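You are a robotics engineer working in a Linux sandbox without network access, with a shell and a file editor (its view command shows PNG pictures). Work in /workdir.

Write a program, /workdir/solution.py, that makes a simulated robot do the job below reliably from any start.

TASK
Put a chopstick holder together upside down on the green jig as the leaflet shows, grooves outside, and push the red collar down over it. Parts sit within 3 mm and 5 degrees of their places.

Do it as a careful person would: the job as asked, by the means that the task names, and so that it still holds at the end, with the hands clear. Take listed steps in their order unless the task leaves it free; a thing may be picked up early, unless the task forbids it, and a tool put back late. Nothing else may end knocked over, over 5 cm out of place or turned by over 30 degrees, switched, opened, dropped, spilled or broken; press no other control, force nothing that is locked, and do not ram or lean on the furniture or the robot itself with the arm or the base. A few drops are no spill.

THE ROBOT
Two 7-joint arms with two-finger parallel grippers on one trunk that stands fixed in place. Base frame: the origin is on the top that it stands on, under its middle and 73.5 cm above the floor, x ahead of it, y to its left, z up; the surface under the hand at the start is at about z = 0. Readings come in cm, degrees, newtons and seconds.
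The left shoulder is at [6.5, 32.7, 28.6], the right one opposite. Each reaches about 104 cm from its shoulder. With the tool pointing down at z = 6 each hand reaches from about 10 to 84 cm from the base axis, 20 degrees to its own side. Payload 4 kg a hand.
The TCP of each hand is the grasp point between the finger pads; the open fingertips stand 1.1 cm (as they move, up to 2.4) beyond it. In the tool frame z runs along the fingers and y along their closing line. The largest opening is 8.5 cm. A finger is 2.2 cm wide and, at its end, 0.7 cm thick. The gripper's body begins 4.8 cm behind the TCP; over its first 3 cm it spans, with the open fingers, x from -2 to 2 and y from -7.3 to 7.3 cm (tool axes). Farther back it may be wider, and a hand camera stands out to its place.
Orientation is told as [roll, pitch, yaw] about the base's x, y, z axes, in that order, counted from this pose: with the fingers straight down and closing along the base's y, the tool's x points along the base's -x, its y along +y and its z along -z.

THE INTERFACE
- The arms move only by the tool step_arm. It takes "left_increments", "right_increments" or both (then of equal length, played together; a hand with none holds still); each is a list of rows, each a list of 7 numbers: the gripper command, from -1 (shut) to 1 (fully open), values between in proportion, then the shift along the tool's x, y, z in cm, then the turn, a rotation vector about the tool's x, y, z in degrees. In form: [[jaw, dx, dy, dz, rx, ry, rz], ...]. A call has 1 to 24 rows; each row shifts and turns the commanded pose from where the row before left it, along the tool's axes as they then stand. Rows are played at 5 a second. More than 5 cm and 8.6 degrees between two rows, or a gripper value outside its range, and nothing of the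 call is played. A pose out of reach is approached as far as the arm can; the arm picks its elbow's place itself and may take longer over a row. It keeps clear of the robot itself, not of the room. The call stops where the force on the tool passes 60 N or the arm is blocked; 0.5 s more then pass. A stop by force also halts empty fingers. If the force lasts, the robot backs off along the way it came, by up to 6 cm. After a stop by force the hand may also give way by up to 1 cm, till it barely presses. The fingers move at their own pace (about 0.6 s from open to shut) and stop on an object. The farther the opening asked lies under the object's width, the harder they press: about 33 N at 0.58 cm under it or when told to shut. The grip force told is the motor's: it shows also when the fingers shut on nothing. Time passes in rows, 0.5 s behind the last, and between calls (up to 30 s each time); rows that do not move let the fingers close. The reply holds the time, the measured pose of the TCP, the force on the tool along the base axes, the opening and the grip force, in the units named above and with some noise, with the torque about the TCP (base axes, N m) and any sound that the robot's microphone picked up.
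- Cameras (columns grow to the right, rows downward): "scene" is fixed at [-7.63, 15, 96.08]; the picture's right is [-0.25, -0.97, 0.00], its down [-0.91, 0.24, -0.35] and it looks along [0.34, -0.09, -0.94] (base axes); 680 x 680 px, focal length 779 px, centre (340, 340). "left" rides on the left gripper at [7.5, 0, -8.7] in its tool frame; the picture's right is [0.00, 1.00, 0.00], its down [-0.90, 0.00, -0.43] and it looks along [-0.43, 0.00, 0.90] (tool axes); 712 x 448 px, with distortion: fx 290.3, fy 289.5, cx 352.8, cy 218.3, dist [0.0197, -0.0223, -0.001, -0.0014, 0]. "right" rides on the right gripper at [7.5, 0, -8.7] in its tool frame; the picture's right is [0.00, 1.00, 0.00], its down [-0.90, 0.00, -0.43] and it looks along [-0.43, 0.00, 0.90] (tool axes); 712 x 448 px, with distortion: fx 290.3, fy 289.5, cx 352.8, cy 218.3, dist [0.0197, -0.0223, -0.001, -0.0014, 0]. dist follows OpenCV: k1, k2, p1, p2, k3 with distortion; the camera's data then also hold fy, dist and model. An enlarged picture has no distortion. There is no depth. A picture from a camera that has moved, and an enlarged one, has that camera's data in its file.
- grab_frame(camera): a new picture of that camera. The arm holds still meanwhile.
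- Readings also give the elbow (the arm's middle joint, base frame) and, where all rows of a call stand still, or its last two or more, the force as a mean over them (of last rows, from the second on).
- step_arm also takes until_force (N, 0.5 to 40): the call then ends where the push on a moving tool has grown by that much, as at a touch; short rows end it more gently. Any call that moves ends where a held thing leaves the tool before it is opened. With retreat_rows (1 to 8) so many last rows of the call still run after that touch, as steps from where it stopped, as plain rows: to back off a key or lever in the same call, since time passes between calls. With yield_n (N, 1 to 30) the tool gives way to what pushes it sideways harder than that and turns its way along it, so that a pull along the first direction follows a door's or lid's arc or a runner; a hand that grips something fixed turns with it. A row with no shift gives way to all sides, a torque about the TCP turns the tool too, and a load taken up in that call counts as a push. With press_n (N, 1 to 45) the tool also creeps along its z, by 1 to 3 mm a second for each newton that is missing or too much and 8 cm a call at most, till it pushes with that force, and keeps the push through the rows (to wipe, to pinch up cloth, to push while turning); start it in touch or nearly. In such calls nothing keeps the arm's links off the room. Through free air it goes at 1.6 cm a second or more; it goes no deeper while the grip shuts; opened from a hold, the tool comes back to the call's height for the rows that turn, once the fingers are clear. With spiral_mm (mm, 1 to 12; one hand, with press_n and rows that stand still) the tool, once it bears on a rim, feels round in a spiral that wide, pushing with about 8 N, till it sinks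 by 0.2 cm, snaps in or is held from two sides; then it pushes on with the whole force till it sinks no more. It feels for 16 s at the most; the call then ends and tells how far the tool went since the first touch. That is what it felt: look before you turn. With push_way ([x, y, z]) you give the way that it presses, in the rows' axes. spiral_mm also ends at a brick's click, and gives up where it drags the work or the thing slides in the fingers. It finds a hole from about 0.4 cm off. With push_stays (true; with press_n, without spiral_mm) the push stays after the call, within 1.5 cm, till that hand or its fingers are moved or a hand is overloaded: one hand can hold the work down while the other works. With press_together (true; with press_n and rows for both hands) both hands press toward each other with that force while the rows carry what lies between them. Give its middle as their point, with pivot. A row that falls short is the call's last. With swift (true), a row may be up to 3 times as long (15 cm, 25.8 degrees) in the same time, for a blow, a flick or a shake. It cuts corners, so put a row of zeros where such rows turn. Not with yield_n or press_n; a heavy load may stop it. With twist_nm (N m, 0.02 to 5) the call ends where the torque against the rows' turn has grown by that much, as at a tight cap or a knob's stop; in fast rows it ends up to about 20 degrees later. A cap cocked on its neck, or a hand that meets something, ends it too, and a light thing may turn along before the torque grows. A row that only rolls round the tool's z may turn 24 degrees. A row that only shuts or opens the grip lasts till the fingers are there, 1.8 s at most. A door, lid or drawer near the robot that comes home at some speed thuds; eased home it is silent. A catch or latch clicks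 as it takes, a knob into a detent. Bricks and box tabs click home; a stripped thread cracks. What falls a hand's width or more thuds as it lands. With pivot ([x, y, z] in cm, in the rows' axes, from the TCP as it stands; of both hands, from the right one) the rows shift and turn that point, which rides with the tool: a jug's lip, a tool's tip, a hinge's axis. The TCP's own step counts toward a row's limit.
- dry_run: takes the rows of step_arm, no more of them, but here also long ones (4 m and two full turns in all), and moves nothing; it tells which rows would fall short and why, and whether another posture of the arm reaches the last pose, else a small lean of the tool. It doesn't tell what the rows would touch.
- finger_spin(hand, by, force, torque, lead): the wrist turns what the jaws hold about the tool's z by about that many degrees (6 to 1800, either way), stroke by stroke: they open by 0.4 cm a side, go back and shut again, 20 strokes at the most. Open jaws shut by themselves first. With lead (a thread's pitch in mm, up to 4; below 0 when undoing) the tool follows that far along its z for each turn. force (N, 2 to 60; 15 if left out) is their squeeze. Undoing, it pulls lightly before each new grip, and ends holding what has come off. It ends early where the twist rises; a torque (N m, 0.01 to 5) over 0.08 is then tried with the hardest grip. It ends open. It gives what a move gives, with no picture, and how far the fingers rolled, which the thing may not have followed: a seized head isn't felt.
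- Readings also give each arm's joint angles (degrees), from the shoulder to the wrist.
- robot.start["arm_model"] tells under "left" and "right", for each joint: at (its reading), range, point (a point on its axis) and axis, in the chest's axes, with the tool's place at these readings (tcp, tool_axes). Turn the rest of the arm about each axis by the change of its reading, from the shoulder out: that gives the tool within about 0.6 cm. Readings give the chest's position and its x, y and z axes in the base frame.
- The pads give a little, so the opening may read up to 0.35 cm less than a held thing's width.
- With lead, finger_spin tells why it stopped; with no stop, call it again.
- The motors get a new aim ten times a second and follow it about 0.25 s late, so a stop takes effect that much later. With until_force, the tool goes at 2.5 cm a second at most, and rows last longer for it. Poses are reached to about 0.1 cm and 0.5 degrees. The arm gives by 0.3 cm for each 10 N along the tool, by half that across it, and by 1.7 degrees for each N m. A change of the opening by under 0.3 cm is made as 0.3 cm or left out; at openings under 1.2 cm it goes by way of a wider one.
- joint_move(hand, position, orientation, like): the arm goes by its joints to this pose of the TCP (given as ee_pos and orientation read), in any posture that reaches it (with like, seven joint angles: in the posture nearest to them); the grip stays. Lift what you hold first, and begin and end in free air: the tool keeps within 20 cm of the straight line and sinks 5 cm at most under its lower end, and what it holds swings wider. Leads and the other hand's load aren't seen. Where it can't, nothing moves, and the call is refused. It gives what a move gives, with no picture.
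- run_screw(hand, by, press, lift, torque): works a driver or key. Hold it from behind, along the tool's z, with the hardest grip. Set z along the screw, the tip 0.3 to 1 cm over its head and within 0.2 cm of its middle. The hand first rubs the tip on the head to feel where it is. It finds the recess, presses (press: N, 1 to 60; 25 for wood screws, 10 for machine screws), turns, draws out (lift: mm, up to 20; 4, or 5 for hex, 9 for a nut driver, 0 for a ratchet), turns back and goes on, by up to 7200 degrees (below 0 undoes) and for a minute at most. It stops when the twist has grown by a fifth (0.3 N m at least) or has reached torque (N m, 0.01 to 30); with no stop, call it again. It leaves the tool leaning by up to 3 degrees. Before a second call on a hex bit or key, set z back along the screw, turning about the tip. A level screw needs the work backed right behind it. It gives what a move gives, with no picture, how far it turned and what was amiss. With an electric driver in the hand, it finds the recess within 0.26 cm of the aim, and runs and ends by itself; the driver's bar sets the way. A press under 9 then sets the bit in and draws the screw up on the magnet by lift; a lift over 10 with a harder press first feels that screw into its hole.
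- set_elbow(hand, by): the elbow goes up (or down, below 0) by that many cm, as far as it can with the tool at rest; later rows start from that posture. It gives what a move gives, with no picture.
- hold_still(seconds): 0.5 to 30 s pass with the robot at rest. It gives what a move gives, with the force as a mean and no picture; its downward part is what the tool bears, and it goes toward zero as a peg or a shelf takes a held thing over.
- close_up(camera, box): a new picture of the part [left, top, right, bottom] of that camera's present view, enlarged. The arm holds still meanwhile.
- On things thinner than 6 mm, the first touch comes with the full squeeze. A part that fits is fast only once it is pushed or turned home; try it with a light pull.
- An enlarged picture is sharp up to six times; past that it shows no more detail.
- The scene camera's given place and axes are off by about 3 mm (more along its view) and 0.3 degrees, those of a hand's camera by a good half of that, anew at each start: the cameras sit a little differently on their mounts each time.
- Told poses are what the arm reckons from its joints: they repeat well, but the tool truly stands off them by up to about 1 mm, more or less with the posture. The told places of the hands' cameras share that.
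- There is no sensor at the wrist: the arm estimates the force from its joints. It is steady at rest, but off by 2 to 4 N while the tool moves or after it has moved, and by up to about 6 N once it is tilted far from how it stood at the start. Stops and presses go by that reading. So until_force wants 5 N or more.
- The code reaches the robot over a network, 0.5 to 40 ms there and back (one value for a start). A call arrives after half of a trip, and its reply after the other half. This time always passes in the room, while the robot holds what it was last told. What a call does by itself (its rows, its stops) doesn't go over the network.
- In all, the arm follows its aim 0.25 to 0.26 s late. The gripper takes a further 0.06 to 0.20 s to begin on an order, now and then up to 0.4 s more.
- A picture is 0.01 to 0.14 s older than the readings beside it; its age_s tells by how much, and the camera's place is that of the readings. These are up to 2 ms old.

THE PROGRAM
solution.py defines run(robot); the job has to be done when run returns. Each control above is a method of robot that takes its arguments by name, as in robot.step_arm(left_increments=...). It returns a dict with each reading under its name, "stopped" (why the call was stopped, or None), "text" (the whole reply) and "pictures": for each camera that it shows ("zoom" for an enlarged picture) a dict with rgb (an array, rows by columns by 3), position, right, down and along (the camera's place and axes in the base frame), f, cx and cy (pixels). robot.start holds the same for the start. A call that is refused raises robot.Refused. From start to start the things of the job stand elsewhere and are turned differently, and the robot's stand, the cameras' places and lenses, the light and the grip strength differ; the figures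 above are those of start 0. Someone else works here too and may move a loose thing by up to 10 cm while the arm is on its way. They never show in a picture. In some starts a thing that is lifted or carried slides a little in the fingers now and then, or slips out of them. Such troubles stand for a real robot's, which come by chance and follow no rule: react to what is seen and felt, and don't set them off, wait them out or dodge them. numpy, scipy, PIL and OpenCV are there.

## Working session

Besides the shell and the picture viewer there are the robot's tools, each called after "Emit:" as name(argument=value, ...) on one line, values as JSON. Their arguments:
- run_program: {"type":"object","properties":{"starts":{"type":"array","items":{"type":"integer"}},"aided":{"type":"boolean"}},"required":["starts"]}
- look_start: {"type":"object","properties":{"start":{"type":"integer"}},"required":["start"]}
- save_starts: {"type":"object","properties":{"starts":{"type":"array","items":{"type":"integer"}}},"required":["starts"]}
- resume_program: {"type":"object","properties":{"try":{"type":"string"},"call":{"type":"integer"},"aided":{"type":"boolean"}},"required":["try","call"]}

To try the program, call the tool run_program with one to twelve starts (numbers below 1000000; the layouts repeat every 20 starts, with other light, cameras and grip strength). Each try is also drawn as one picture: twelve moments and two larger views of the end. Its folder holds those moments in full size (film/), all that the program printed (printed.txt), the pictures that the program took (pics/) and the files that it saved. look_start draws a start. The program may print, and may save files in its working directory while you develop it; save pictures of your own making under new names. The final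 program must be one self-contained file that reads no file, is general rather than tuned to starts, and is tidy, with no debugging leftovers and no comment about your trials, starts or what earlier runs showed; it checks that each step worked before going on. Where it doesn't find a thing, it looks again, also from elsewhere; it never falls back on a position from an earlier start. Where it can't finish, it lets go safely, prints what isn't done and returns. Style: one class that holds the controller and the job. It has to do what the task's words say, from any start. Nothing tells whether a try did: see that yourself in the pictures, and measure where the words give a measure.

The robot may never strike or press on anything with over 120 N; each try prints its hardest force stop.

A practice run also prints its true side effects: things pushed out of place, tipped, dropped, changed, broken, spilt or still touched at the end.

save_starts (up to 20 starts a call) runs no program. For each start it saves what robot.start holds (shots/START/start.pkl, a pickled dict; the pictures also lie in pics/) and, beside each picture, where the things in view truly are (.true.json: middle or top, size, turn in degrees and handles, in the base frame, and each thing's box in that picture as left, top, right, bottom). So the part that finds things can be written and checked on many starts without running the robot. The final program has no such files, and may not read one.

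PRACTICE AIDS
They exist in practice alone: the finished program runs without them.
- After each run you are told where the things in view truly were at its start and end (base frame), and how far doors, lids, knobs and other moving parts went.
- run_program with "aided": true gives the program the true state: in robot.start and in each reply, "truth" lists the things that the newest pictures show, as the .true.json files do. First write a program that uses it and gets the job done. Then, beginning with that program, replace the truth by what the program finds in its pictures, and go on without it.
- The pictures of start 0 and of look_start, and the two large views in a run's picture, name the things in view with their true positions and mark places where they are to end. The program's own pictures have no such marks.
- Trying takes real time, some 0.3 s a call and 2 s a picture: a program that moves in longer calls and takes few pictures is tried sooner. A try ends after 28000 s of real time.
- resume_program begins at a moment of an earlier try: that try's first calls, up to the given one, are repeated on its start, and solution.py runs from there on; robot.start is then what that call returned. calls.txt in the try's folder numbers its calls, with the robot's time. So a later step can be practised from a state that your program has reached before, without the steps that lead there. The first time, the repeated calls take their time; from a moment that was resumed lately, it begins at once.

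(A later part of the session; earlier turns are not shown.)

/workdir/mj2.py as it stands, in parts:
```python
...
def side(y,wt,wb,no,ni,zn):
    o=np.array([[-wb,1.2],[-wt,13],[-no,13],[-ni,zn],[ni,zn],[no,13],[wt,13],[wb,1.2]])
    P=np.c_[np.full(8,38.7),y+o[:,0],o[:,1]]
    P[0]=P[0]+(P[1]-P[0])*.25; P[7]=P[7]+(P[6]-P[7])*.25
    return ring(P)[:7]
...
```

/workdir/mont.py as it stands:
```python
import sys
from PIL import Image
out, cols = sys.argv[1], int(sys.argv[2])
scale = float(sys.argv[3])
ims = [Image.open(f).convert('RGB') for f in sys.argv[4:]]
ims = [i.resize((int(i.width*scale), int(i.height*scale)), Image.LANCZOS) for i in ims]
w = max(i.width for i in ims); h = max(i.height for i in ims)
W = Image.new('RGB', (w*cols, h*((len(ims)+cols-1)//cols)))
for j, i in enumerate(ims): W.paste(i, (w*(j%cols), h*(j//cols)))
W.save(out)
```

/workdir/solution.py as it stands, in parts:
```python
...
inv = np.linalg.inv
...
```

View /workdir/v/a.png

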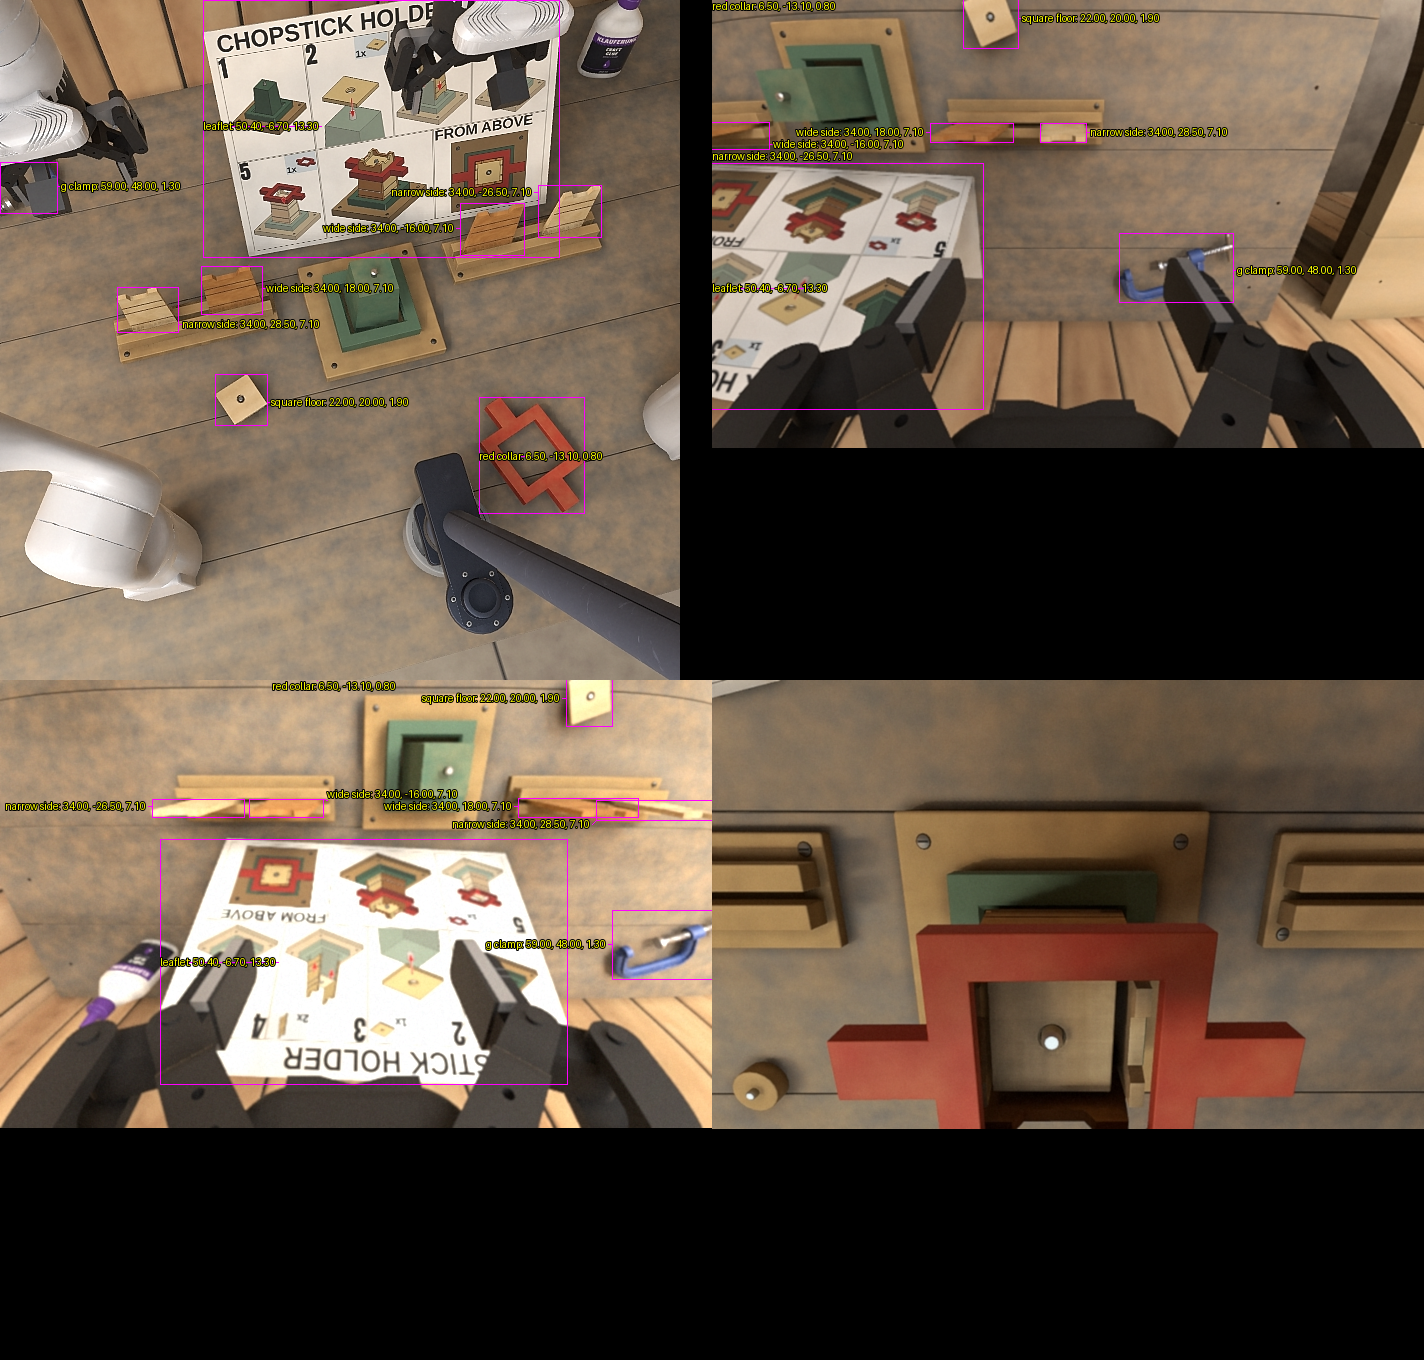

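```bash
cd /workdir && python3 mont.py v/a.png 5 0.42 $(for i in $(seq 0 19); do echo shots/$i/pics/000_scene.png; done); python3 mont.py v/b.png 2 1 runs/006_start7/s0a.png runs/006_start7/s0b.png runs/006_start7/s2b.png runs/006_start7/s3c.png runs/006_start7/floor1.png runs/006_start7/c1.png; python3 -c "
import pickle
for n in ['c0','s0c','s0b']:
    p=pickle.load(open('runs/006_start7/%s.pkl'%n,'rb')); print({k:(v.shape if k=='rgb' else v) for k,v in p.items() if k not in('truth',)})
s=pickle.load(open('shots/0/start.pkl','rb')); print({k:(v.shape if k=='rgb' else v) for k,v in s['pictures']['left'].items()})
"
```

```text
{'position': array([ 19.44, -15.56,  11.33]), 'right': array([ 9.568e-01, -2.910e-01, -4.000e-04]), 'down': array([-0.2623, -0.8628,  0.432 ]), 'along': array([-0.126 , -0.4133, -0.9018]), 'f': 407.9, 'cx': 349.2, 'cy': 311.9, 'age_s': 0.046, 'rgb': (449, 712, 3), 'tool': array([[ 2.90701751e-01,  9.56813584e-01, -5.07370785e-04,
         1.73100000e+01],
       [ 9.56812127e-01, -2.90702194e-01, -1.66995389e-03,
        -2.27900000e+01],
       [-1.74532837e-03,  0.00000000e+00, -9.99998477e-01,
         2.55000000e+00],
       [ 0.00000000e+00,  0.00000000e+00,  0.00000000e+00,
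         1.00000000e+00]]), 'gap': 2.21}
{'position': array([27.5 ,  3.24, 29.5 ]), 'right': array([-0.0032,  0.9991,  0.0435]), 'down': array([ 0.9037, -0.0157,  0.4278]), 'along': array([ 0.428 ,  0.0407, -0.9028]), 'f': 514.0, 'cx': 348.6, 'cy': 388.9, 'age_s': 0.019, 'rgb': (449, 712, 3), 'tool': array([[-9.99992385e-01, -3.41119940e-03, -1.89591665e-03,
         3.50400000e+01],
       [-3.49064610e-03,  9.99042401e-01,  4.36130351e-02,
         3.58000000e+00],
       [ 1.74532837e-03,  4.36193209e-02, -9.99046700e-01,
         2.07200000e+01],
       [ 0.00000000e+00,  0.00000000e+00,  0.00000000e+00,
         1.00000000e+00]]), 'gap': 8.48}
{'position': array([27.41,  3.59, 26.48]), 'right': array([0.0032, 0.9996, 0.0269]), 'down': array([ 0.9021, -0.0145,  0.4312]), 'along': array([ 0.4315,  0.0229, -0.9019]), 'f': 516.3, 'cx': 349.0, 'cy': 210.1, 'age_s': 0.045, 'rgb': (449, 712, 3), 'tool': array([[-9.99992385e-01,  3.44376816e-03,  1.83609426e-03,
         3.50000000e+01],
       [ 3.49064610e-03,  9.99651394e-01,  2.61706986e-02,
         3.75000000e+00],
       [-1.74532837e-03,  2.61769084e-02, -9.99655802e-01,
         1.77100000e+01],
       [ 0.00000000e+00,  0.00000000e+00,  0.00000000e+00,
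         1.00000000e+00]]), 'gap': 0.56}
{'position': array([28.4 , 28.72, 42.96]), 'right': array([9.0e-04, 1.0e+00, 1.6e-03]), 'down': array([ 0.9026, -0.0016,  0.4305]), 'along': array([ 0.4305,  0.0011, -0.9026]), 'f': 290.3, 'cx': 352.8, 'cy': 218.3, 'fy': 289.5, 'dist': array([ 0.0197, -0.0223, -0.001 , -0.0014,  0.    ]), 'model': 'radial', 'age_s': 0.03, 'rgb': (448, 712, 3)}
```

View /workdir/v/a.png

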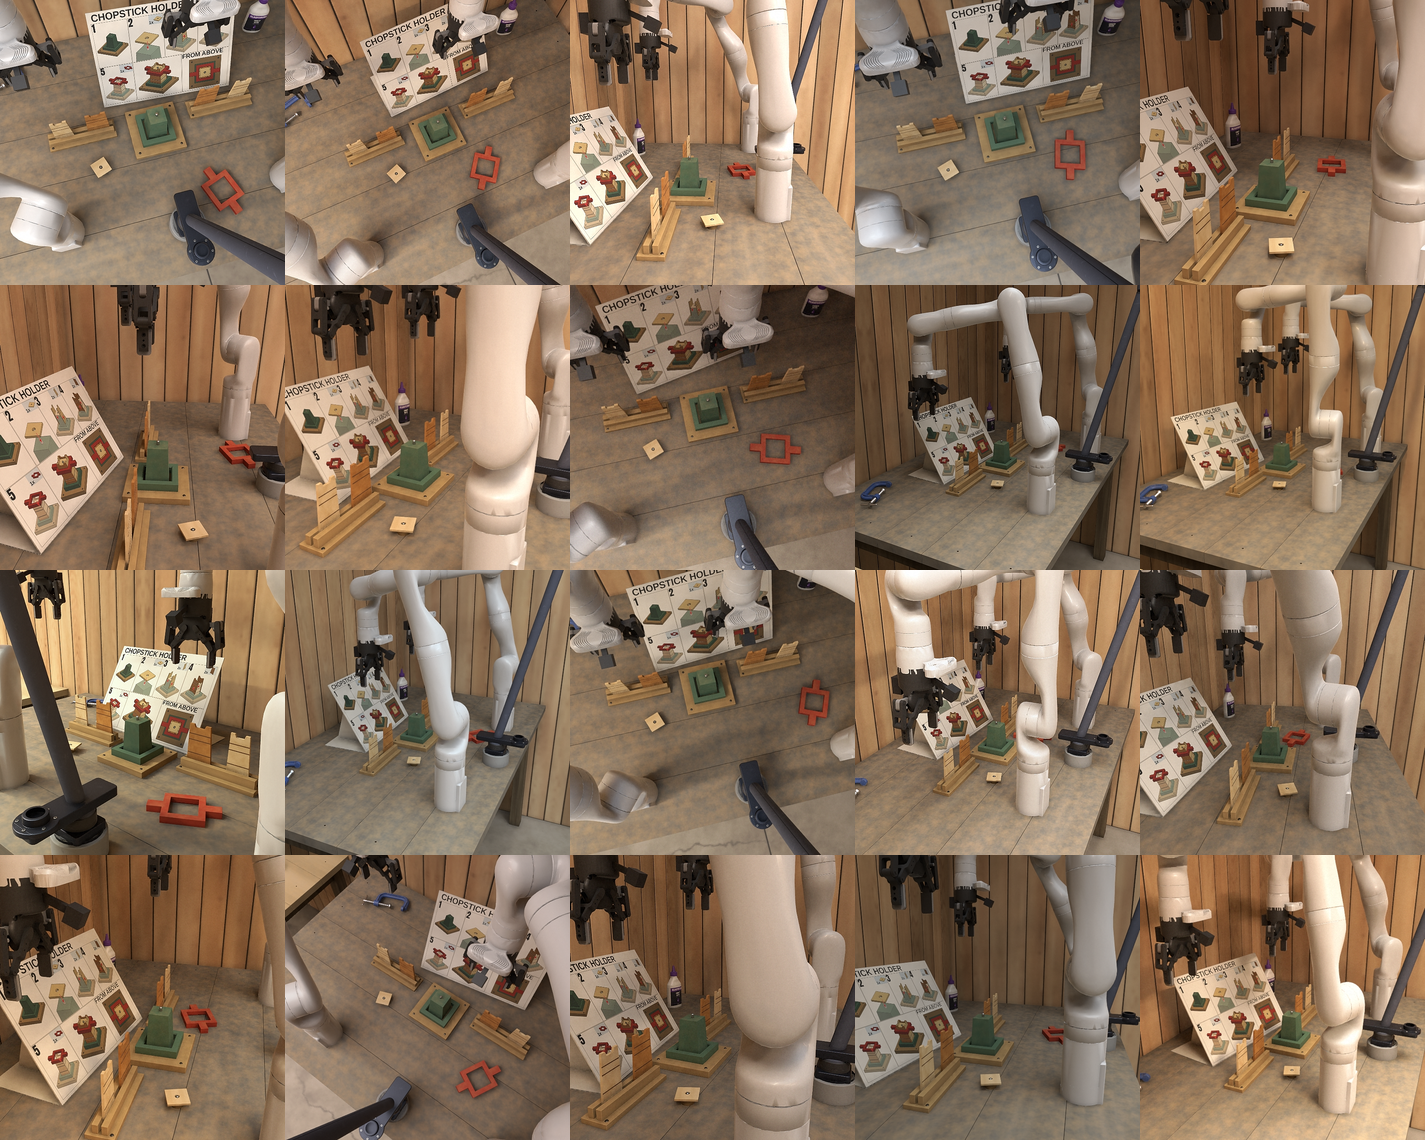

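View /workdir/v/b.png

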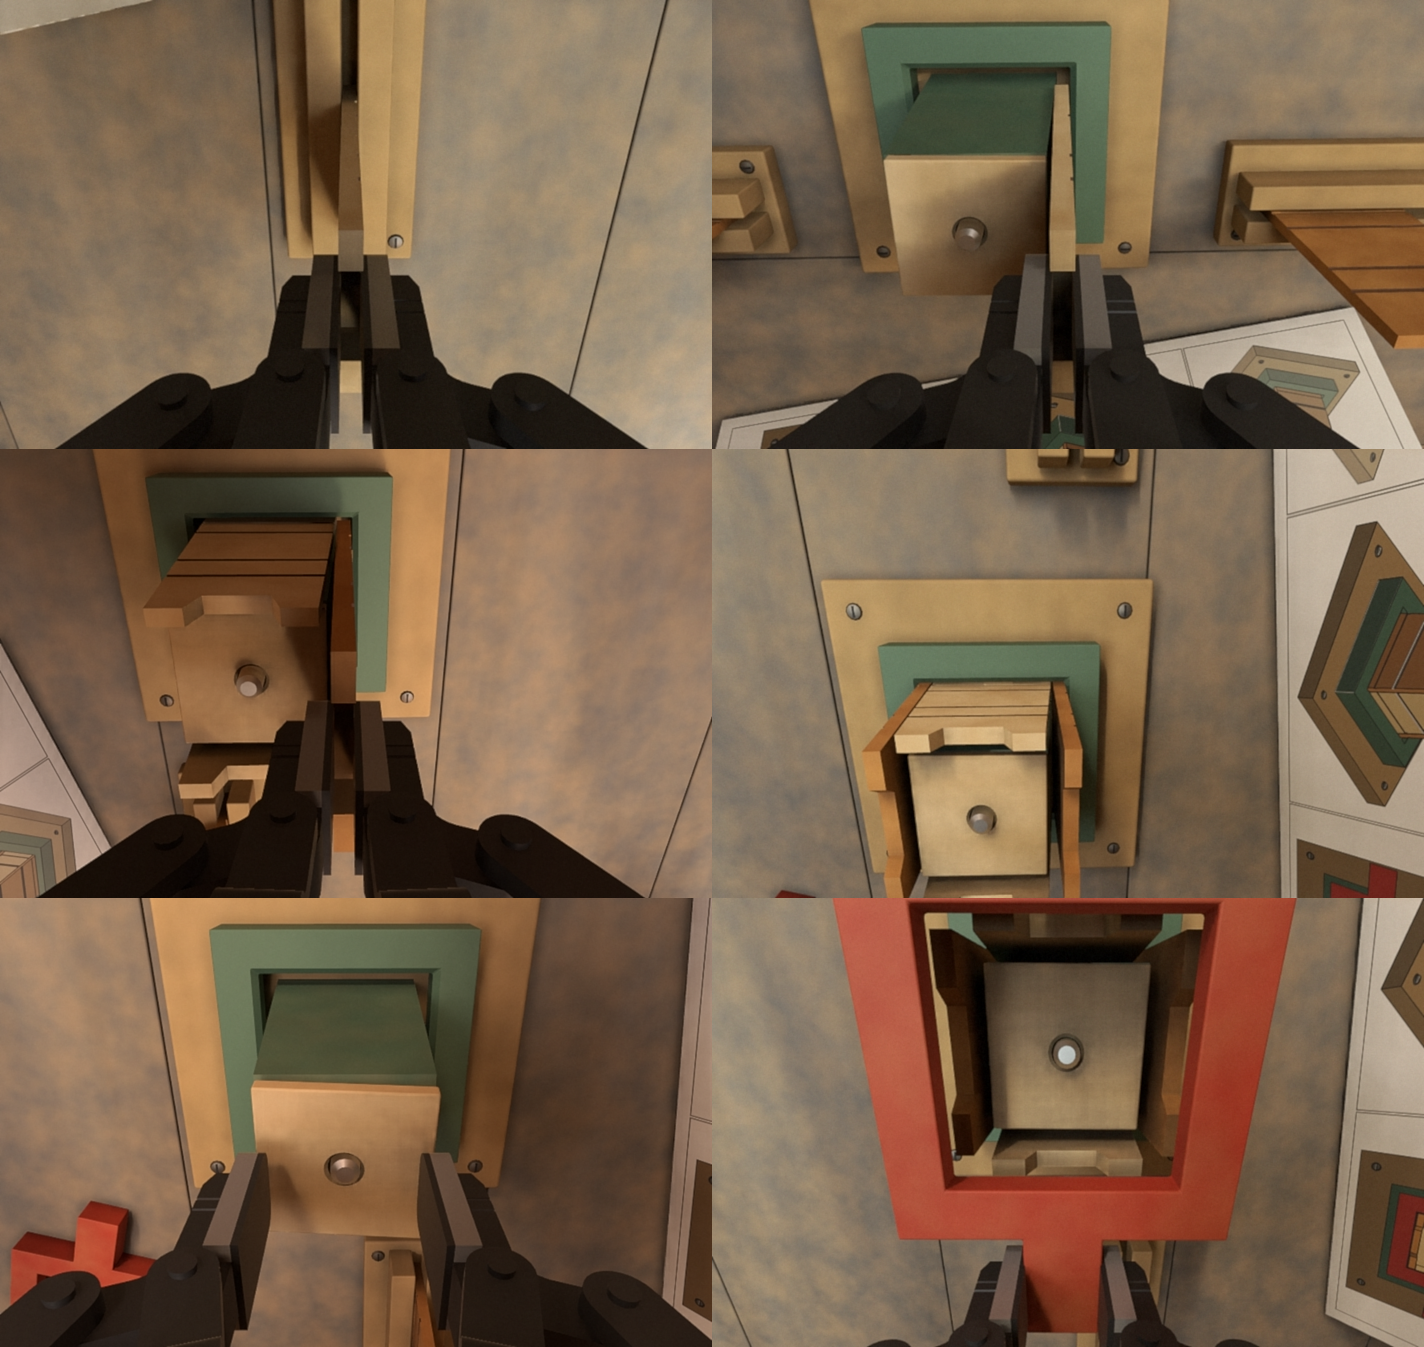

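```bash
cd /workdir && cat mj2.py mj3.py | cut -c1-260; ls runs/003_start10 runs/004_start10 | tr '\n' ' '; python3 mont.py v/b.png 2 1 runs/004_start10/s0.png runs/004_start10/s1.png runs/004_start10/j1.png runs/004_start10/f1.png
```

```text
from fit import *
from tri import L
vs=[V(L(f'j{i}')) for i in range(7)]+[V(L(n)) for n in ('c0','c1','s0','s1')]
def side(y,wt,wb,no,ni,zn):
    o=np.array([[-wb,1.2],[-wt,13],[-no,13],[-ni,zn],[ni,zn],[no,13],[wt,13],[wb,1.2]])
    P=np.c_[np.full(8,38.7),y+o[:,0],o[:,1]]
    P[0]=P[0]+(P[1]-P[0])*.25; P[7]=P[7]+(P[6]-P[7])*.25
    return ring(P)[:7]
def jig(x,full=True):
    cx,cy,yaw,ct,zt,cb,ro,zr,ri,rl,zl,zb,kx,ky,kyaw,ko,ki,hl,hw,wt,wb,nt,nb,no,ni,zn,no2,ni2=x
    R=Rot.from_euler('z',yaw,degrees=True).as_matrix(); W=lambda P:P@R.T+[cx,cy,0]
    top,bot=W(sq(ct,zt)),W(sq(cb,1.8))
    e=ring(top)+list(zip(top,bot))+ring(W(sq(ro,zr)))+ring(W(sq(ri,zr)))+ring(W(sq(ro,zb)))+ring(W(sq(rl,zl)))
    R2=Rot.from_euler('z',kyaw,degrees=True).as_matrix(); K=lambda P:np.array(P)@R2.T+[kx,ky,0]
    q=[(ko,ko),(-ko,ko),(-ko,hw),(-hl,hw),(-hl,-hw),(-ko,-hw),(-ko,-ko),(ko,-ko),(ko,-hw),(hl,-hw),(hl,hw),(ko,hw)]
    e+=ring(K([(a,b,1.6) for a,b in q]))+ring(K(sq(ki,1.6)))
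    e+=side(-1,wt,wb,no,ni,zn)+side(-11.5,nt,nb,no2,ni2,zn)
    if not full: return e,None
    so=[hull(np.vstack([top,bot]))]
    for i in range(4):
        so.append(hull(np.vstack([W(q)[[i,(i+1)%4]] for q in (sq(ro,zr),sq(ri,zr),sq(ro,1.6),sq(rl,1.6),sq(rl,zl))])))
    return e,so
x=solve(vs,jig,[0,.07,-.36,0,-.1,.06,0]+[34.99,16.02,0,2.43,11.75,2.94,5.18,3.84,3.74,3.5,3.1,1.86, 21.4,-7.8,118,4.48,3.04,7.78,1.06,2.88,3.5,2.3,2.9,1.6,1.2,12.1,1.27,.97],[.3]*3+[.2]*3+[.01]+[1]*28,draw='v/a.png',radii=(14,8,5,3,3,2,2))
print(x[:7]); print(dict(zip('cx,cy,yaw,ct,zt,cb,ro,zr,ri,rl,zl,zb,kx,ky,kyaw,ko,ki,hl,hw,wt,wb,nt,nb,no,ni,zn,no2,ni2'.split(','),x[7:].round(3).tolist())))
from fit import *
from tri import L
vs=[V(L('z_collar','runs/003_start10'))]
def col(x,full=True):
    kx,ky,r1,z1,r2=x; ko,ki,hl,hw=4.48,3.03,7.78,1.1
    R2=Rot.from_euler('z',118.04,degrees=True).as_matrix(); K=lambda P:np.array(P)@R2.T+[kx,ky,0]
    q=[(ko,ko),(-ko,ko),(-ko,hw),(-hl,hw),(-hl,-hw),(-ko,-hw),(-ko,-ko),(ko,-ko),(ko,-hw),(hl,-hw),(hl,hw),(ko,hw)]
    e=ring(K([(a,b,1.6) for a,b in q]))+ring(K(sq(ki,1.6)))+ring(K(sq(r1,z1)))+ring(K(sq(r2,0)))+ring(K(sq(ko,0)))
    if not full: return e,None
    so=[hull(np.vstack([K(q)[[i,(i+1)%4]] for q in (sq(ko,1.6),sq(ki,1.6),sq(ko,0),sq(r1,z1),sq(r2,0))])) for i in range(4)]
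    return e,so
x=solve(vs,col,[0]*7+[21.4,-7.8,3.09,.4,3.44],[.4]*3+[.3]*3+[.01]+[.001,.001,.001,.001,.001],radii=(20,12,8,5))
x=solve(vs,col,x,[.4]*3+[.3]*3+[.01]+[.001,.001,.01,1,1],radii=(3,2,2,2));print(x)
vs=[V(L(f'j{i}')) for i in (1,2,3,4,6)]+[V(L('r2z','runs/003_start10'))]
def jig(x,full=True):
    cx,cy,rl,zl,rb,cb=x; ct,zt,ro,zr,ri=2.425,11.7,5.175,3.8,3.74
    W=lambda P:P+[cx,cy,0]
    top,bot=W(sq(ct,zt)),W(sq(cb,1.8))
    e=ring(top)+list(zip(top,bot))+ring(W(sq(ro,zr)))+ring(W(sq(ri,zr)))+ring(W(sq(rb,1.8)))+ring(W(sq(rl,zl)))+ring(bot)
    if not full: return e,None
    so=[hull(np.vstack([top,bot]))]
    for i in range(4):
        so.append(hull(np.vstack([W(q)[[i,(i+1)%4]] for q in (sq(ro,zr),sq(ri,zr),sq(ro,1.8),sq(rb,1.8),sq(rl,zl))])))
    return e,so
for rb in (3.5,3.6,3.7):
  x=solve(vs,jig,[0,.01,-.33,.09,-.12,.03,0]+[34.99,16.02,3.52,3.45,rb,2.92],[.1]*3+[.1]*3+[.01]+[1]*6,draw='v/a.png',radii=(4,3,3));print(x[7:])
runs/003_start10: calls.txt film film.png pics printed.txt r1.pkl r1.png r1z.pkl r1z.png r2.pkl r2.png r2z.pkl r2z.png solution.py z_collar.pkl z_collar.png z_jig.pkl z_jig.png z_leaf.pkl z_leaf.png z_leaf34.pkl z_leaf34.png z_rack.pkl z_rack.png  runs/004_start10: c0.pkl c0.png c1.pkl c1.png calls.txt f0.pkl f0.png f1.pkl f1.png film film.png j0.pkl j0.png j1.pkl j1.png j2.pkl j2.png j3.pkl j3.png j4.pkl j4.png j5.pkl j5.png j6.pkl j6.png l_5.pkl l_5.png l_above.pkl l_above.png l_done.pkl l_done.png pics printed.txt s0.pkl s0.png s1.pkl s1.png solution.py 
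```

View /workdir/v/b.png

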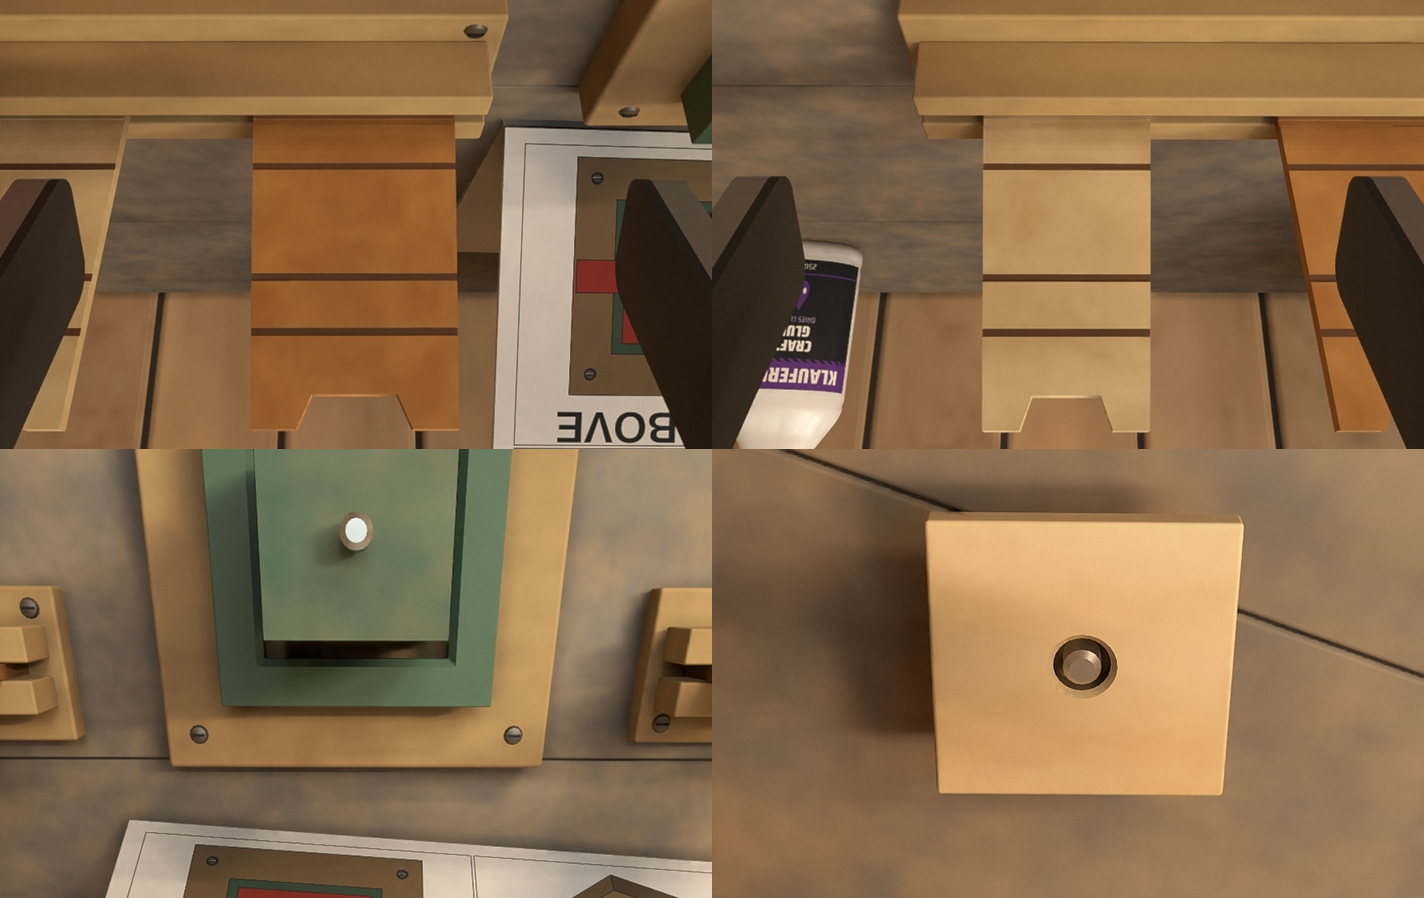

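```bash
mkdir -p /workdir/src && cd /workdir
cat > src/1_geo.py <<'EOF'
"""Puts a chopstick holder together on its jig and pushes the collar down over it.

Lengths are in cm and angles in degrees. A pose is a 4 x 4 matrix. Things are found by
laying edge models of them over the pictures of the two hand cameras.
"""
from itertools import product
from types import SimpleNamespace as Record

import cv2
import numpy as np
from numpy.linalg import inv, norm
from scipy.spatial import ConvexHull
from scipy.spatial.transform import Rotation


# ---------------------------------------------------------------------------- geometry

def shift(x=0.0, y=0.0, z=0.0):
    pose = np.eye(4)
    pose[:3, 3] = x, y, z
    return pose


def turn(x=0.0, y=0.0, z=0.0):
    """The turn with this rotation vector."""
    pose = np.eye(4)
    pose[:3, :3] = cv2.Rodrigues(np.radians([x, y, z]))[0]
    return pose


def nudge(vector):
    return shift(*vector[:3]) @ turn(*vector[3:])


def offset(start, end):
    """The shift and the rotation vector that lead from one pose to another, in the axes of the first."""
    step = inv(start) @ end
    return np.r_[step[:3, 3], Rotation.from_matrix(step[:3, :3]).as_rotvec(degrees=True)]


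def carry(pose, points):
    return np.asarray(points) @ pose[:3, :3].T + pose[:3, 3]


def raised(pose, height):
    return shift(z=max(0.0, height - pose[2, 3])) @ pose


def square(half, z):
    return np.array([[half, half, z], [-half, half, z], [-half, -half, z], [half, -half, z]], float)


def box(xs, ys, zs):
    return np.array(list(product(xs, ys, zs)), float)


def ring(corners):
    return list(zip(corners, np.roll(corners, -1, axis=0)))


def solid(*corners):
    """The bounding planes of a convex body."""
    return np.unique(ConvexHull(np.vstack(corners)).equations.round(6), axis=0)


def walls(*squares):
    """The four convex walls of a square frame whose cross-section runs through these squares."""
    return [solid(*[corners[[i, (i + 1) % 4]] for corners in squares]) for i in range(4)]


def placed(solids, pose):
    back = inv(pose)
    return [planes @ back for planes in solids]


def hidden(points, eye, solids):
    """Which points have one of the solids between them and the eye."""
    covered = np.zeros(len(points), bool)
    for planes in solids:
        height = points @ planes[:, :3].T + planes[:, 3] + 0.01
        slope = (eye - points) @ planes[:, :3].T
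        cut = -height / np.where(abs(slope) < 1e-9, 1e-9, slope)
        covered |= np.where(slope < 0, cut, 0).max(1).clip(0) < np.where(slope < 0, 1, cut).min(1)
    return covered


def clearance(points, solids):
    return min((points @ planes[:, :3].T + planes[:, 3]).max(1).min() for planes in solids)


def sampled(edges, spacing, least):
    """Points along the edges with their directions, weighted so that a long edge does not outvote the rest."""
    points, directions, weights = [], [], []
    for a, b in edges:
        length = norm(b - a)
        count = max(least, round(length / spacing))
        points += [a + (b - a) * (i + 0.5) / count for i in range(count)]
        directions += [(b - a) / length] * count
        weights += [np.sqrt(min(length, 3.0) / count)] * count
    return Record(points=np.array(points), directions=np.array(directions), weights=np.array(weights))


def shape(name, edges, outline, solids, middle, **measures):
    """A thing's model: all its edges for measuring, and its plainest ones for finding it from afar."""
    return Record(name=name, edges=sampled(edges, 0.35, 3), outline=sampled(outline, 1.6, 1),
                  solids=solids, middle=shift(z=middle), **measures)


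# ---------------------------------------------------------------------------- the things

BOARD_TOP, RIM_TOP, CORE_TOP, PIN_TOP = 1.8, 3.8, 11.7, 12.7
FLOOR_THICKNESS, COLLAR_THICKNESS = 0.5, 1.6
SIDE_LENGTH, SIDE_LEAN, SEAT_RADIUS = 11.8, 2.87, 3.22
SIDE_TOP = BOARD_TOP + SIDE_LENGTH
GROOVES = (3.95, 7.5, 9.07)
COLLAR_SEAT = 9.6


def jig_shape():
    """Origin on the table under the pin."""
    core, foot = square(2.425, CORE_TOP), square(2.925, BOARD_TOP)
    rim, base, mouth = square(5.175, RIM_TOP), square(5.175, BOARD_TOP), square(3.74, RIM_TOP)
    edges = ring(core) + ring(rim) + ring(base) + ring(mouth) + list(zip(core, foot)) + list(zip(rim, base))
    solids = [solid(core, foot)] + walls(rim, base, mouth, square(3.48, 3.53), square(3.57, BOARD_TOP))
    return shape('jig', edges, ring(core) + ring(rim) + ring(square(8, BOARD_TOP)), solids, 6)


def floor_shape():
    """Origin in the middle of its underside."""
    top, bottom = square(2.4, FLOOR_THICKNESS), square(2.4, 0)
    hole = np.array([carry(turn(z=angle), [0.55, 0, FLOOR_THICKNESS]) for angle in range(0, 360, 45)])
    return shape('floor', ring(top) + ring(bottom) + ring(hole), ring(top) + ring(hole[::2]),
                 [solid(top, bottom)], FLOOR_THICKNESS / 2, width=4.8)


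def side_shape(name, foot, top, notch, notch_bottom):
    """Origin in the middle of its foot, x out of the grooved face, z towards the notched end."""
    deep = SIDE_LENGTH - 0.88
    half = [(foot - 0.8, 0), (foot, 0), (top, SIDE_LENGTH), (notch, SIDE_LENGTH), (notch_bottom, deep)]
    line = np.array([(0, y, z) for y, z in half] + [(0, -y, z) for y, z in half[::-1]], float)
    front, back = line + (0.3, 0, 0), line - (0.3, 0, 0)
    edges = ring(front)[:-1] + ring(back)[:-1] + list(zip(front, back))[1:-1]
    grooves = [(np.array([0, -top, z]), np.array([0, top, z])) for z in GROOVES]
    solids = [solid(front[part], back[part]) for part in ([1, 4, 5, 8], [1, 2, 3, 4], [5, 6, 7, 8])]
    return shape(name, edges, ring(line)[1:-2] + grooves, solids, SIDE_LENGTH / 2, width=0.6, half=(foot + top) / 2)


def collar_shape():
    """Origin in the middle of its underside, x along the handles."""
    half = [(4.48, -4.48), (4.48, -1.1), (7.78, -1.1), (7.78, 1.1), (4.48, 1.1), (4.48, 4.48)]
    bottom = np.array([(x, y, 0) for x, y in half] + [(-x, -y, 0) for x, y in half], float)
    top = bottom + (0, 0, COLLAR_THICKNESS)
    bore, throat, mouth = square(3.03, COLLAR_THICKNESS), square(3.08, 0.44), square(3.44, 0)
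    edges = ring(top) + ring(bottom) + ring(bore) + ring(throat) + ring(mouth)
    solids = walls(square(4.48, 0), square(4.48, COLLAR_THICKNESS), bore, throat, mouth)
    solids += [solid(top[part], bottom[part]) for part in (slice(1, 5), slice(7, 11))]
    return shape('collar', edges, ring(top) + ring(bore), solids, COLLAR_THICKNESS / 2, width=2.2)


JIG, FLOOR, COLLAR = jig_shape(), floor_shape(), collar_shape()
NARROW = side_shape('narrow side', 2.92, 2.33, 1.31, 0.93)
WIDE = side_shape('wide side', 3.52, 2.92, 1.63, 1.215)


# ---------------------------------------------------------------------------- the hand

DOWN = turn(y=180)
FULL_GAP = 8.5


def fingertip(gap):
    """How far the fingertips stand beyond the TCP at this opening."""
    return 5.384 * np.sqrt(1 - ((gap / 2 - 0.5) / 5.715) ** 2) - 2.963


def finger_solids(gap):
    """The two fingers and the palm, in the tool's frame."""
    tip, inner = fingertip(gap), gap / 2
    solids = [solid(box((-3.8, 3.8), (-4.3, 4.3), (-7.5, -30)))]
    for sign in (1, -1):
        pad = box((-1.15, 1.15), (sign * inner, sign * (inner + 0.8)), (tip, tip - 4))
        link = box((-1.4, 1.4), (sign * (inner + 0.5), sign * (inner + 1.9)), (tip - 2.2, tip - 4))
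        knuckle = box((-2, 2), (sign * 0.8, sign * (inner / 2 + 5.2)), (-5, -8))
        solids += [solid(pad, link), solid(link[1::2], knuckle)]
    return solids


CAMERA_BODY = solid(box((3, 10.5), (-3, 3), (-7, -15)))
EOF
cat > src/2_vis.py <<'EOF'


# ---------------------------------------------------------------------------- vision

def make_view(picture, hand, screens):
    """A picture made ready for measuring; screens are the solids that ride with its camera."""
    rgb, focal = picture['rgb'], picture['f']
    matrix = np.array([[focal, 0, picture['cx'] - 0.5], [0, picture.get('fy', focal), picture['cy'] - 0.5], [0, 0, 1]])
    if picture.get('dist') is not None:
        maps = cv2.initUndistortRectifyMap(matrix, np.asarray(picture['dist']), None, matrix, rgb.shape[1::-1], cv2.CV_32F)
        rgb = cv2.remap(rgb, *maps, cv2.INTER_CUBIC, borderMode=cv2.BORDER_REPLICATE)
    told = shift(*picture['position'])
    told[:3, :3] = Rotation.from_matrix(np.c_[picture['right'], picture['down'], picture['along']]).as_matrix()
    image = cv2.GaussianBlur(16 * np.sqrt(rgb.astype(np.float32) + 4), (0, 0), 0.9)
    dx, dy = (cv2.Sobel(image, cv2.CV_32F, i, 1 - i) / 8 for i in (1, 0))
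    strongest = np.hypot(dx, dy).argmax(2)[..., None]
    dx, dy = (np.take_along_axis(d, strongest, 2)[..., 0] for d in (dx, dy))
    return Record(hand=hand, image=image, dx=dx, dy=dy, grain=max(0.3, np.percentile(np.hypot(dx, dy), 35)),
                  matrix=matrix, told=told, eye=told, screens=screens, nearness={})


def project(view, points, eye=None):
    image = carry(inv(view.eye if eye is None else eye), points) @ view.matrix.T
    return image[:, :2] / image[:, 2:].clip(0.1)


def in_sight(view, points, screens):
    pixels = project(view, points)
    inside = (pixels > 4).all(1) & (pixels < np.array(view.image.shape[1::-1]) - 5).all(1)
    return inside & ~hidden(points, view.eye[:3, 3], view.screens + screens)


def nearness(view, reach):
    """For eight edge directions, how much nearer than by chance each pixel lies to such an edge; NaN where hidden."""
    if reach not in view.nearness:
        edges = cv2.Canny(*[(d * 32).astype(np.int16) for d in (view.dx, view.dy)],
                          3 * 32 * view.grain, 5 * 32 * view.grain, L2gradient=True) > 0
        heading = np.arctan2(view.dx, -view.dy) * 8 / np.pi
        maps = []
        for k in range(8):
            alike = edges & (abs((heading - k + 4) % 8 - 4) < 0.9)
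            near = (1 - cv2.distanceTransform(np.uint8(~alike), cv2.DIST_L2, 3) / reach).clip(0)
            maps.append(near - cv2.blur(near, (8 * reach + 1,) * 2))
        height, width = edges.shape
        grid = np.stack(np.meshgrid(np.arange(4, width, 8), np.arange(4, height, 8), 1), -1)
        rays = carry(view.eye, 30 * grid.reshape(-1, 3) @ inv(view.matrix).T)
        blind = np.uint8(hidden(rays, view.eye[:3, 3], view.screens)).reshape(grid.shape[:2])
        blind = cv2.resize(cv2.dilate(blind, None), (width, height), interpolation=cv2.INTER_NEAREST) > 0
        blind[[0, -1]] = blind[:, [0, -1]] = True
        view.nearness[reach] = np.where(blind, np.nan, maps)
    return view.nearness[reach]


def rate(views, marks, poses, reach, shown=None):
    """How well the marks of a model lie on edges of the views, for each of many poses."""
    total, count = np.zeros(len(poses)), np.zeros(len(poses))
    for i, view in enumerate(views):
        keep = slice(None) if shown is None else shown[i]
        points, directions = np.float32(marks.points[keep].T), np.float32(marks.directions[keep].T)
        weights, maps = np.float32(marks.weights[keep] ** 2), nearness(view, reach)
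        camera = view.matrix @ inv(view.eye)[:3]
        for first in range(0, len(poses), 2000):
            batch = slice(first, first + 2000)
            rows = np.float32(camera @ poses[batch]).transpose(1, 0, 2)
            x, y, z = rows[..., :3] @ points + rows[..., 3:]
            dx, dy, dz = rows[..., :3] @ directions
            z = z.clip(0.1)
            x, y = x / z, y / z
            heading = np.int32(np.arctan2(dy - y * dz, dx - x * dz) * np.float32(8 / np.pi) + 8.5) & 7
            near = maps[heading, np.int32(y + 0.5).clip(0, maps.shape[1] - 1), np.int32(x + 0.5).clip(0, maps.shape[2] - 1)]
            seen = ~np.isnan(near)
            total[batch] += np.where(seen, near, 0) @ weights
            count[batch] += seen @ weights
    return total / (count + 0.1 * count.max() + 1e-9)


def nearest_edges(view, pixels, normals, reach):
    """The way from each pixel along its normal to the picture's likeliest edge, and whether there is one."""
    steps = np.arange(-reach - 1.5, reach + 1.6, 0.5)
    profile = 0
    for aside in (-2, 0, 2):
        spots = pixels[:, None] + steps[:, None] * normals[:, None] + aside * (normals[:, None, ::-1] * (1, -1))
        profile = profile + cv2.remap(view.image, np.float32(spots), None, cv2.INTER_LINEAR, borderMode=cv2.BORDER_REPLICATE)
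    slope = abs(profile[:, 2:] - profile[:, :-2]).max(2) / 3
    before, peak, after, steps = slope[:, :-2], slope[:, 1:-1], slope[:, 2:], steps[2:-2]
    merit = (peak > before) * (peak >= after) * (peak > 2.5 * view.grain) * peak.clip(0, 8) * np.exp(-(steps / reach) ** 2)
    best = np.arange(len(pixels)), merit.argmax(1)
    between = 0.25 * (after - before)[best] / (2 * peak - before - after)[best].clip(1e-6)
    return steps[best[1]] + between.clip(-0.25, 0.25), merit.max(1) > 0


def refine(views, thing, pose, pivot, slack, screens=(), lens_slack=()):
    """Lays a model's edges on those of the views.

    The pose may give by about slack, in the axes of the pivot; with lens_slack the camera's mount may give too.
    The result holds the pose, the change of the mount, the pixels that match and their share of those in sight.
    """
    marks, slack = thing.edges, np.r_[slack, lens_slack]
    rest, change = inv(pivot) @ pose, np.zeros(len(slack))

    def unpack(vector):
        return pivot @ nudge(vector[:6]) @ rest, nudge(vector[6:]) if len(lens_slack) else np.eye(4)

    def misfit(vector):
        where, lens = unpack(vector)
        points = carry(where, marks.points)
        return np.concatenate([((project(view, points[which], view.eye @ lens) - spots) * normals).sum(1)
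                               for view, which, spots, normals in matches])

    for reach in (6, 4, 3, 2):
        pose, lens = unpack(change)
        points, ahead = carry(pose, marks.points), carry(pose, marks.points + 0.01 * marks.directions)
        matches, shown = [], 0
        for view in views:
            which = np.flatnonzero(in_sight(view, points, list(screens) + placed(thing.solids, pose)))
            if len(which):
                pixels = project(view, points[which], view.eye @ lens)
                along = project(view, ahead[which], view.eye @ lens) - pixels
                normals = along[:, ::-1] * (1, -1) / norm(along, axis=1, keepdims=True).clip(1e-9)
                way, found = nearest_edges(view, pixels, normals, reach)
                matches.append((view, which[found], (pixels + way[:, None] * normals)[found], normals[found]))
                shown += len(which)
        if shown < 20:
            return Record(pose=pose, lens=lens, share=0.0)
        weights = np.concatenate([marks.weights[which] for _, which, _, _ in matches])
        for _ in range(3):
            error = misfit(change)
            slopes = np.array([(misfit(change + 1e-3 * unit) - error) / 1e-3 for unit in np.eye(len(change))]).T
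            trust = weights / np.sqrt(1 + (error / (0.4 * reach)) ** 2)
            change = change - np.linalg.lstsq(np.r_[slopes * trust[:, None], np.diag(1 / slack)],
                                              np.r_[error * trust, change / slack], rcond=None)[0]
    pose, lens = unpack(change)
    return Record(pose=pose, lens=lens, share=np.sum(abs(misfit(change)) < 1.2) / shown)


def match(views, thing, pose, pivot, trials, slack, screens=()):
    """Measures a thing near a pose: tries a grid of changes (six lists of values), then refines the best."""
    changes = np.array(list(product(*trials)), float)
    steps = np.tile(np.eye(4), (len(changes), 1, 1))
    steps[:, :3, :3] = Rotation.from_rotvec(changes[:, 3:], degrees=True).as_matrix()
    steps[:, :3, 3] = changes[:, :3]
    poses = pivot @ steps @ inv(pivot) @ pose
    points = carry(pose, thing.edges.points)
    shown = [in_sight(view, points, list(screens) + placed(thing.solids, pose)) for view in views]
    best = rate(views, thing.edges, poses, 7, shown).argmax()
    return refine(views, thing, poses[best], pivot @ steps[best], slack, screens)


def groove_contrast(views, side, pose):
    """How much darker than their surroundings the lines are where the grooves belong; None if that face is not seen."""
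    lines = np.array([carry(pose, box([0.3], np.linspace(-2, 2, 9), np.add(GROOVES, aside))) for aside in (0, -0.5, 0.5)])
    contrasts = []
    for view in views:
        sight = view.eye[:3, 3] - pose[:3, 3]
        if sight @ pose[:3, 0] > 0.12 * norm(sight):
            seen = in_sight(view, lines[0], placed(side.solids, pose))
            spots = np.float32([project(view, line) for line in lines])
            line, below, above = cv2.remap(view.image, spots, None, cv2.INTER_LINEAR).sum(2).clip(1)
            contrasts += list((1 - 2 * line / (below + above))[seen])
    return np.median(contrasts) if len(contrasts) > 5 else None
EOF
python3 - <<'EOF'
import pickle,numpy as np
for i in range(0,20,3):
    s=pickle.load(open(f'/workdir/shots/{i}/start.pkl','rb'))
    for h in('left','right'):
        p=s['pictures'][h]; print(i,h,p['f'],p['cx'],p['cy'],p['rgb'].shape,s[h+'_ee_pos'],np.round(p['position']-np.array(s[h+'_ee_pos']),2),np.round(p['along'],3), s['chest position'])
EOF
```

```text
0 left 290.3 352.8 218.3 (448, 712, 3) [35.88, 28.64, 34.15] [-7.48  0.08  8.81] [ 0.43   0.001 -0.903] [-0.0, 0.0, 28.59]
0 right 290.3 352.8 218.3 (448, 712, 3) [36.7, -8.33, 34.37] [-7.58  0.03  8.72] [ 0.432 -0.001 -0.902] [-0.0, 0.0, 28.59]
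3 left 290.3 352.8 218.3 (448, 712, 3) [31.14, 21.17, 39.78] [-7.47  0.06  8.78] [ 0.431  0.001 -0.902] [-0.0, 0.01, 28.59]
3 right 290.3 352.8 218.3 (448, 712, 3) [37.05, -6.62, 41.33] [-7.56  0.02  8.73] [ 0.431 -0.    -0.902] [-0.0, 0.01, 28.59]
6 left 290.3 352.8 218.3 (448, 712, 3) [37.92, 26.01, 36.39] [-7.46  0.03  8.8 ] [ 0.43  -0.    -0.903] [-0.01, -0.0, 28.58]
6 right 290.3 352.8 218.3 (448, 712, 3) [37.4, -3.72, 38.38] [-7.5   0.06  8.74] [ 0.429 -0.    -0.903] [-0.01, -0.0, 28.58]
9 left 290.3 352.8 218.3 (448, 712, 3) [35.72, 28.96, 36.89] [-7.48  0.03  8.77] [ 0.431  0.003 -0.902] [-0.0, 0.0, 28.56]
9 right 290.3 352.8 218.3 (448, 712, 3) [36.9, -7.27, 41.32] [-7.53  0.03  8.73] [ 0.431 -0.    -0.902] [-0.0, 0.0, 28.56]
12 left 290.3 352.8 218.3 (448, 712, 3) [38.01, 25.92, 36.4] [-7.48  0.02  8.78] [ 0.432  0.001 -0.902] [-0.0, -0.0, 28.6]
12 right 290.3 352.8 218.3 (448, 712, 3) [37.56, -2.16, 33.57] [-7.53  0.04  8.73] [ 0.43   0.002 -0.903] [-0.0, -0.0, 28.6]
15 left 290.3 352.8 218.3 (448, 712, 3) [46.58, 42.46, 32.93] [-7.56  0.    8.77] [ 0.43   0.001 -0.903] [-0.01, 0.01, 28.59]
15 right 290.3 352.8 218.3 (448, 712, 3) [37.57, -2.55, 39.66] [-7.52 -0.03  8.74] [ 0.43   0.    -0.903] [-0.01, 0.01, 28.59]
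18 left 290.3 352.8 218.3 (448, 712, 3) [36.29, 49.99, 40.78] [-7.57  0.05  8.78] [ 0.431 -0.001 -0.902] [0.0, 0.02, 28.58]
18 right 290.3 352.8 218.3 (448, 712, 3) [45.99, 0.29, 36.21] [-7.57 -0.03  8.72] [ 0.43   0.    -0.903] [0.0, 0.02, 28.58]
```

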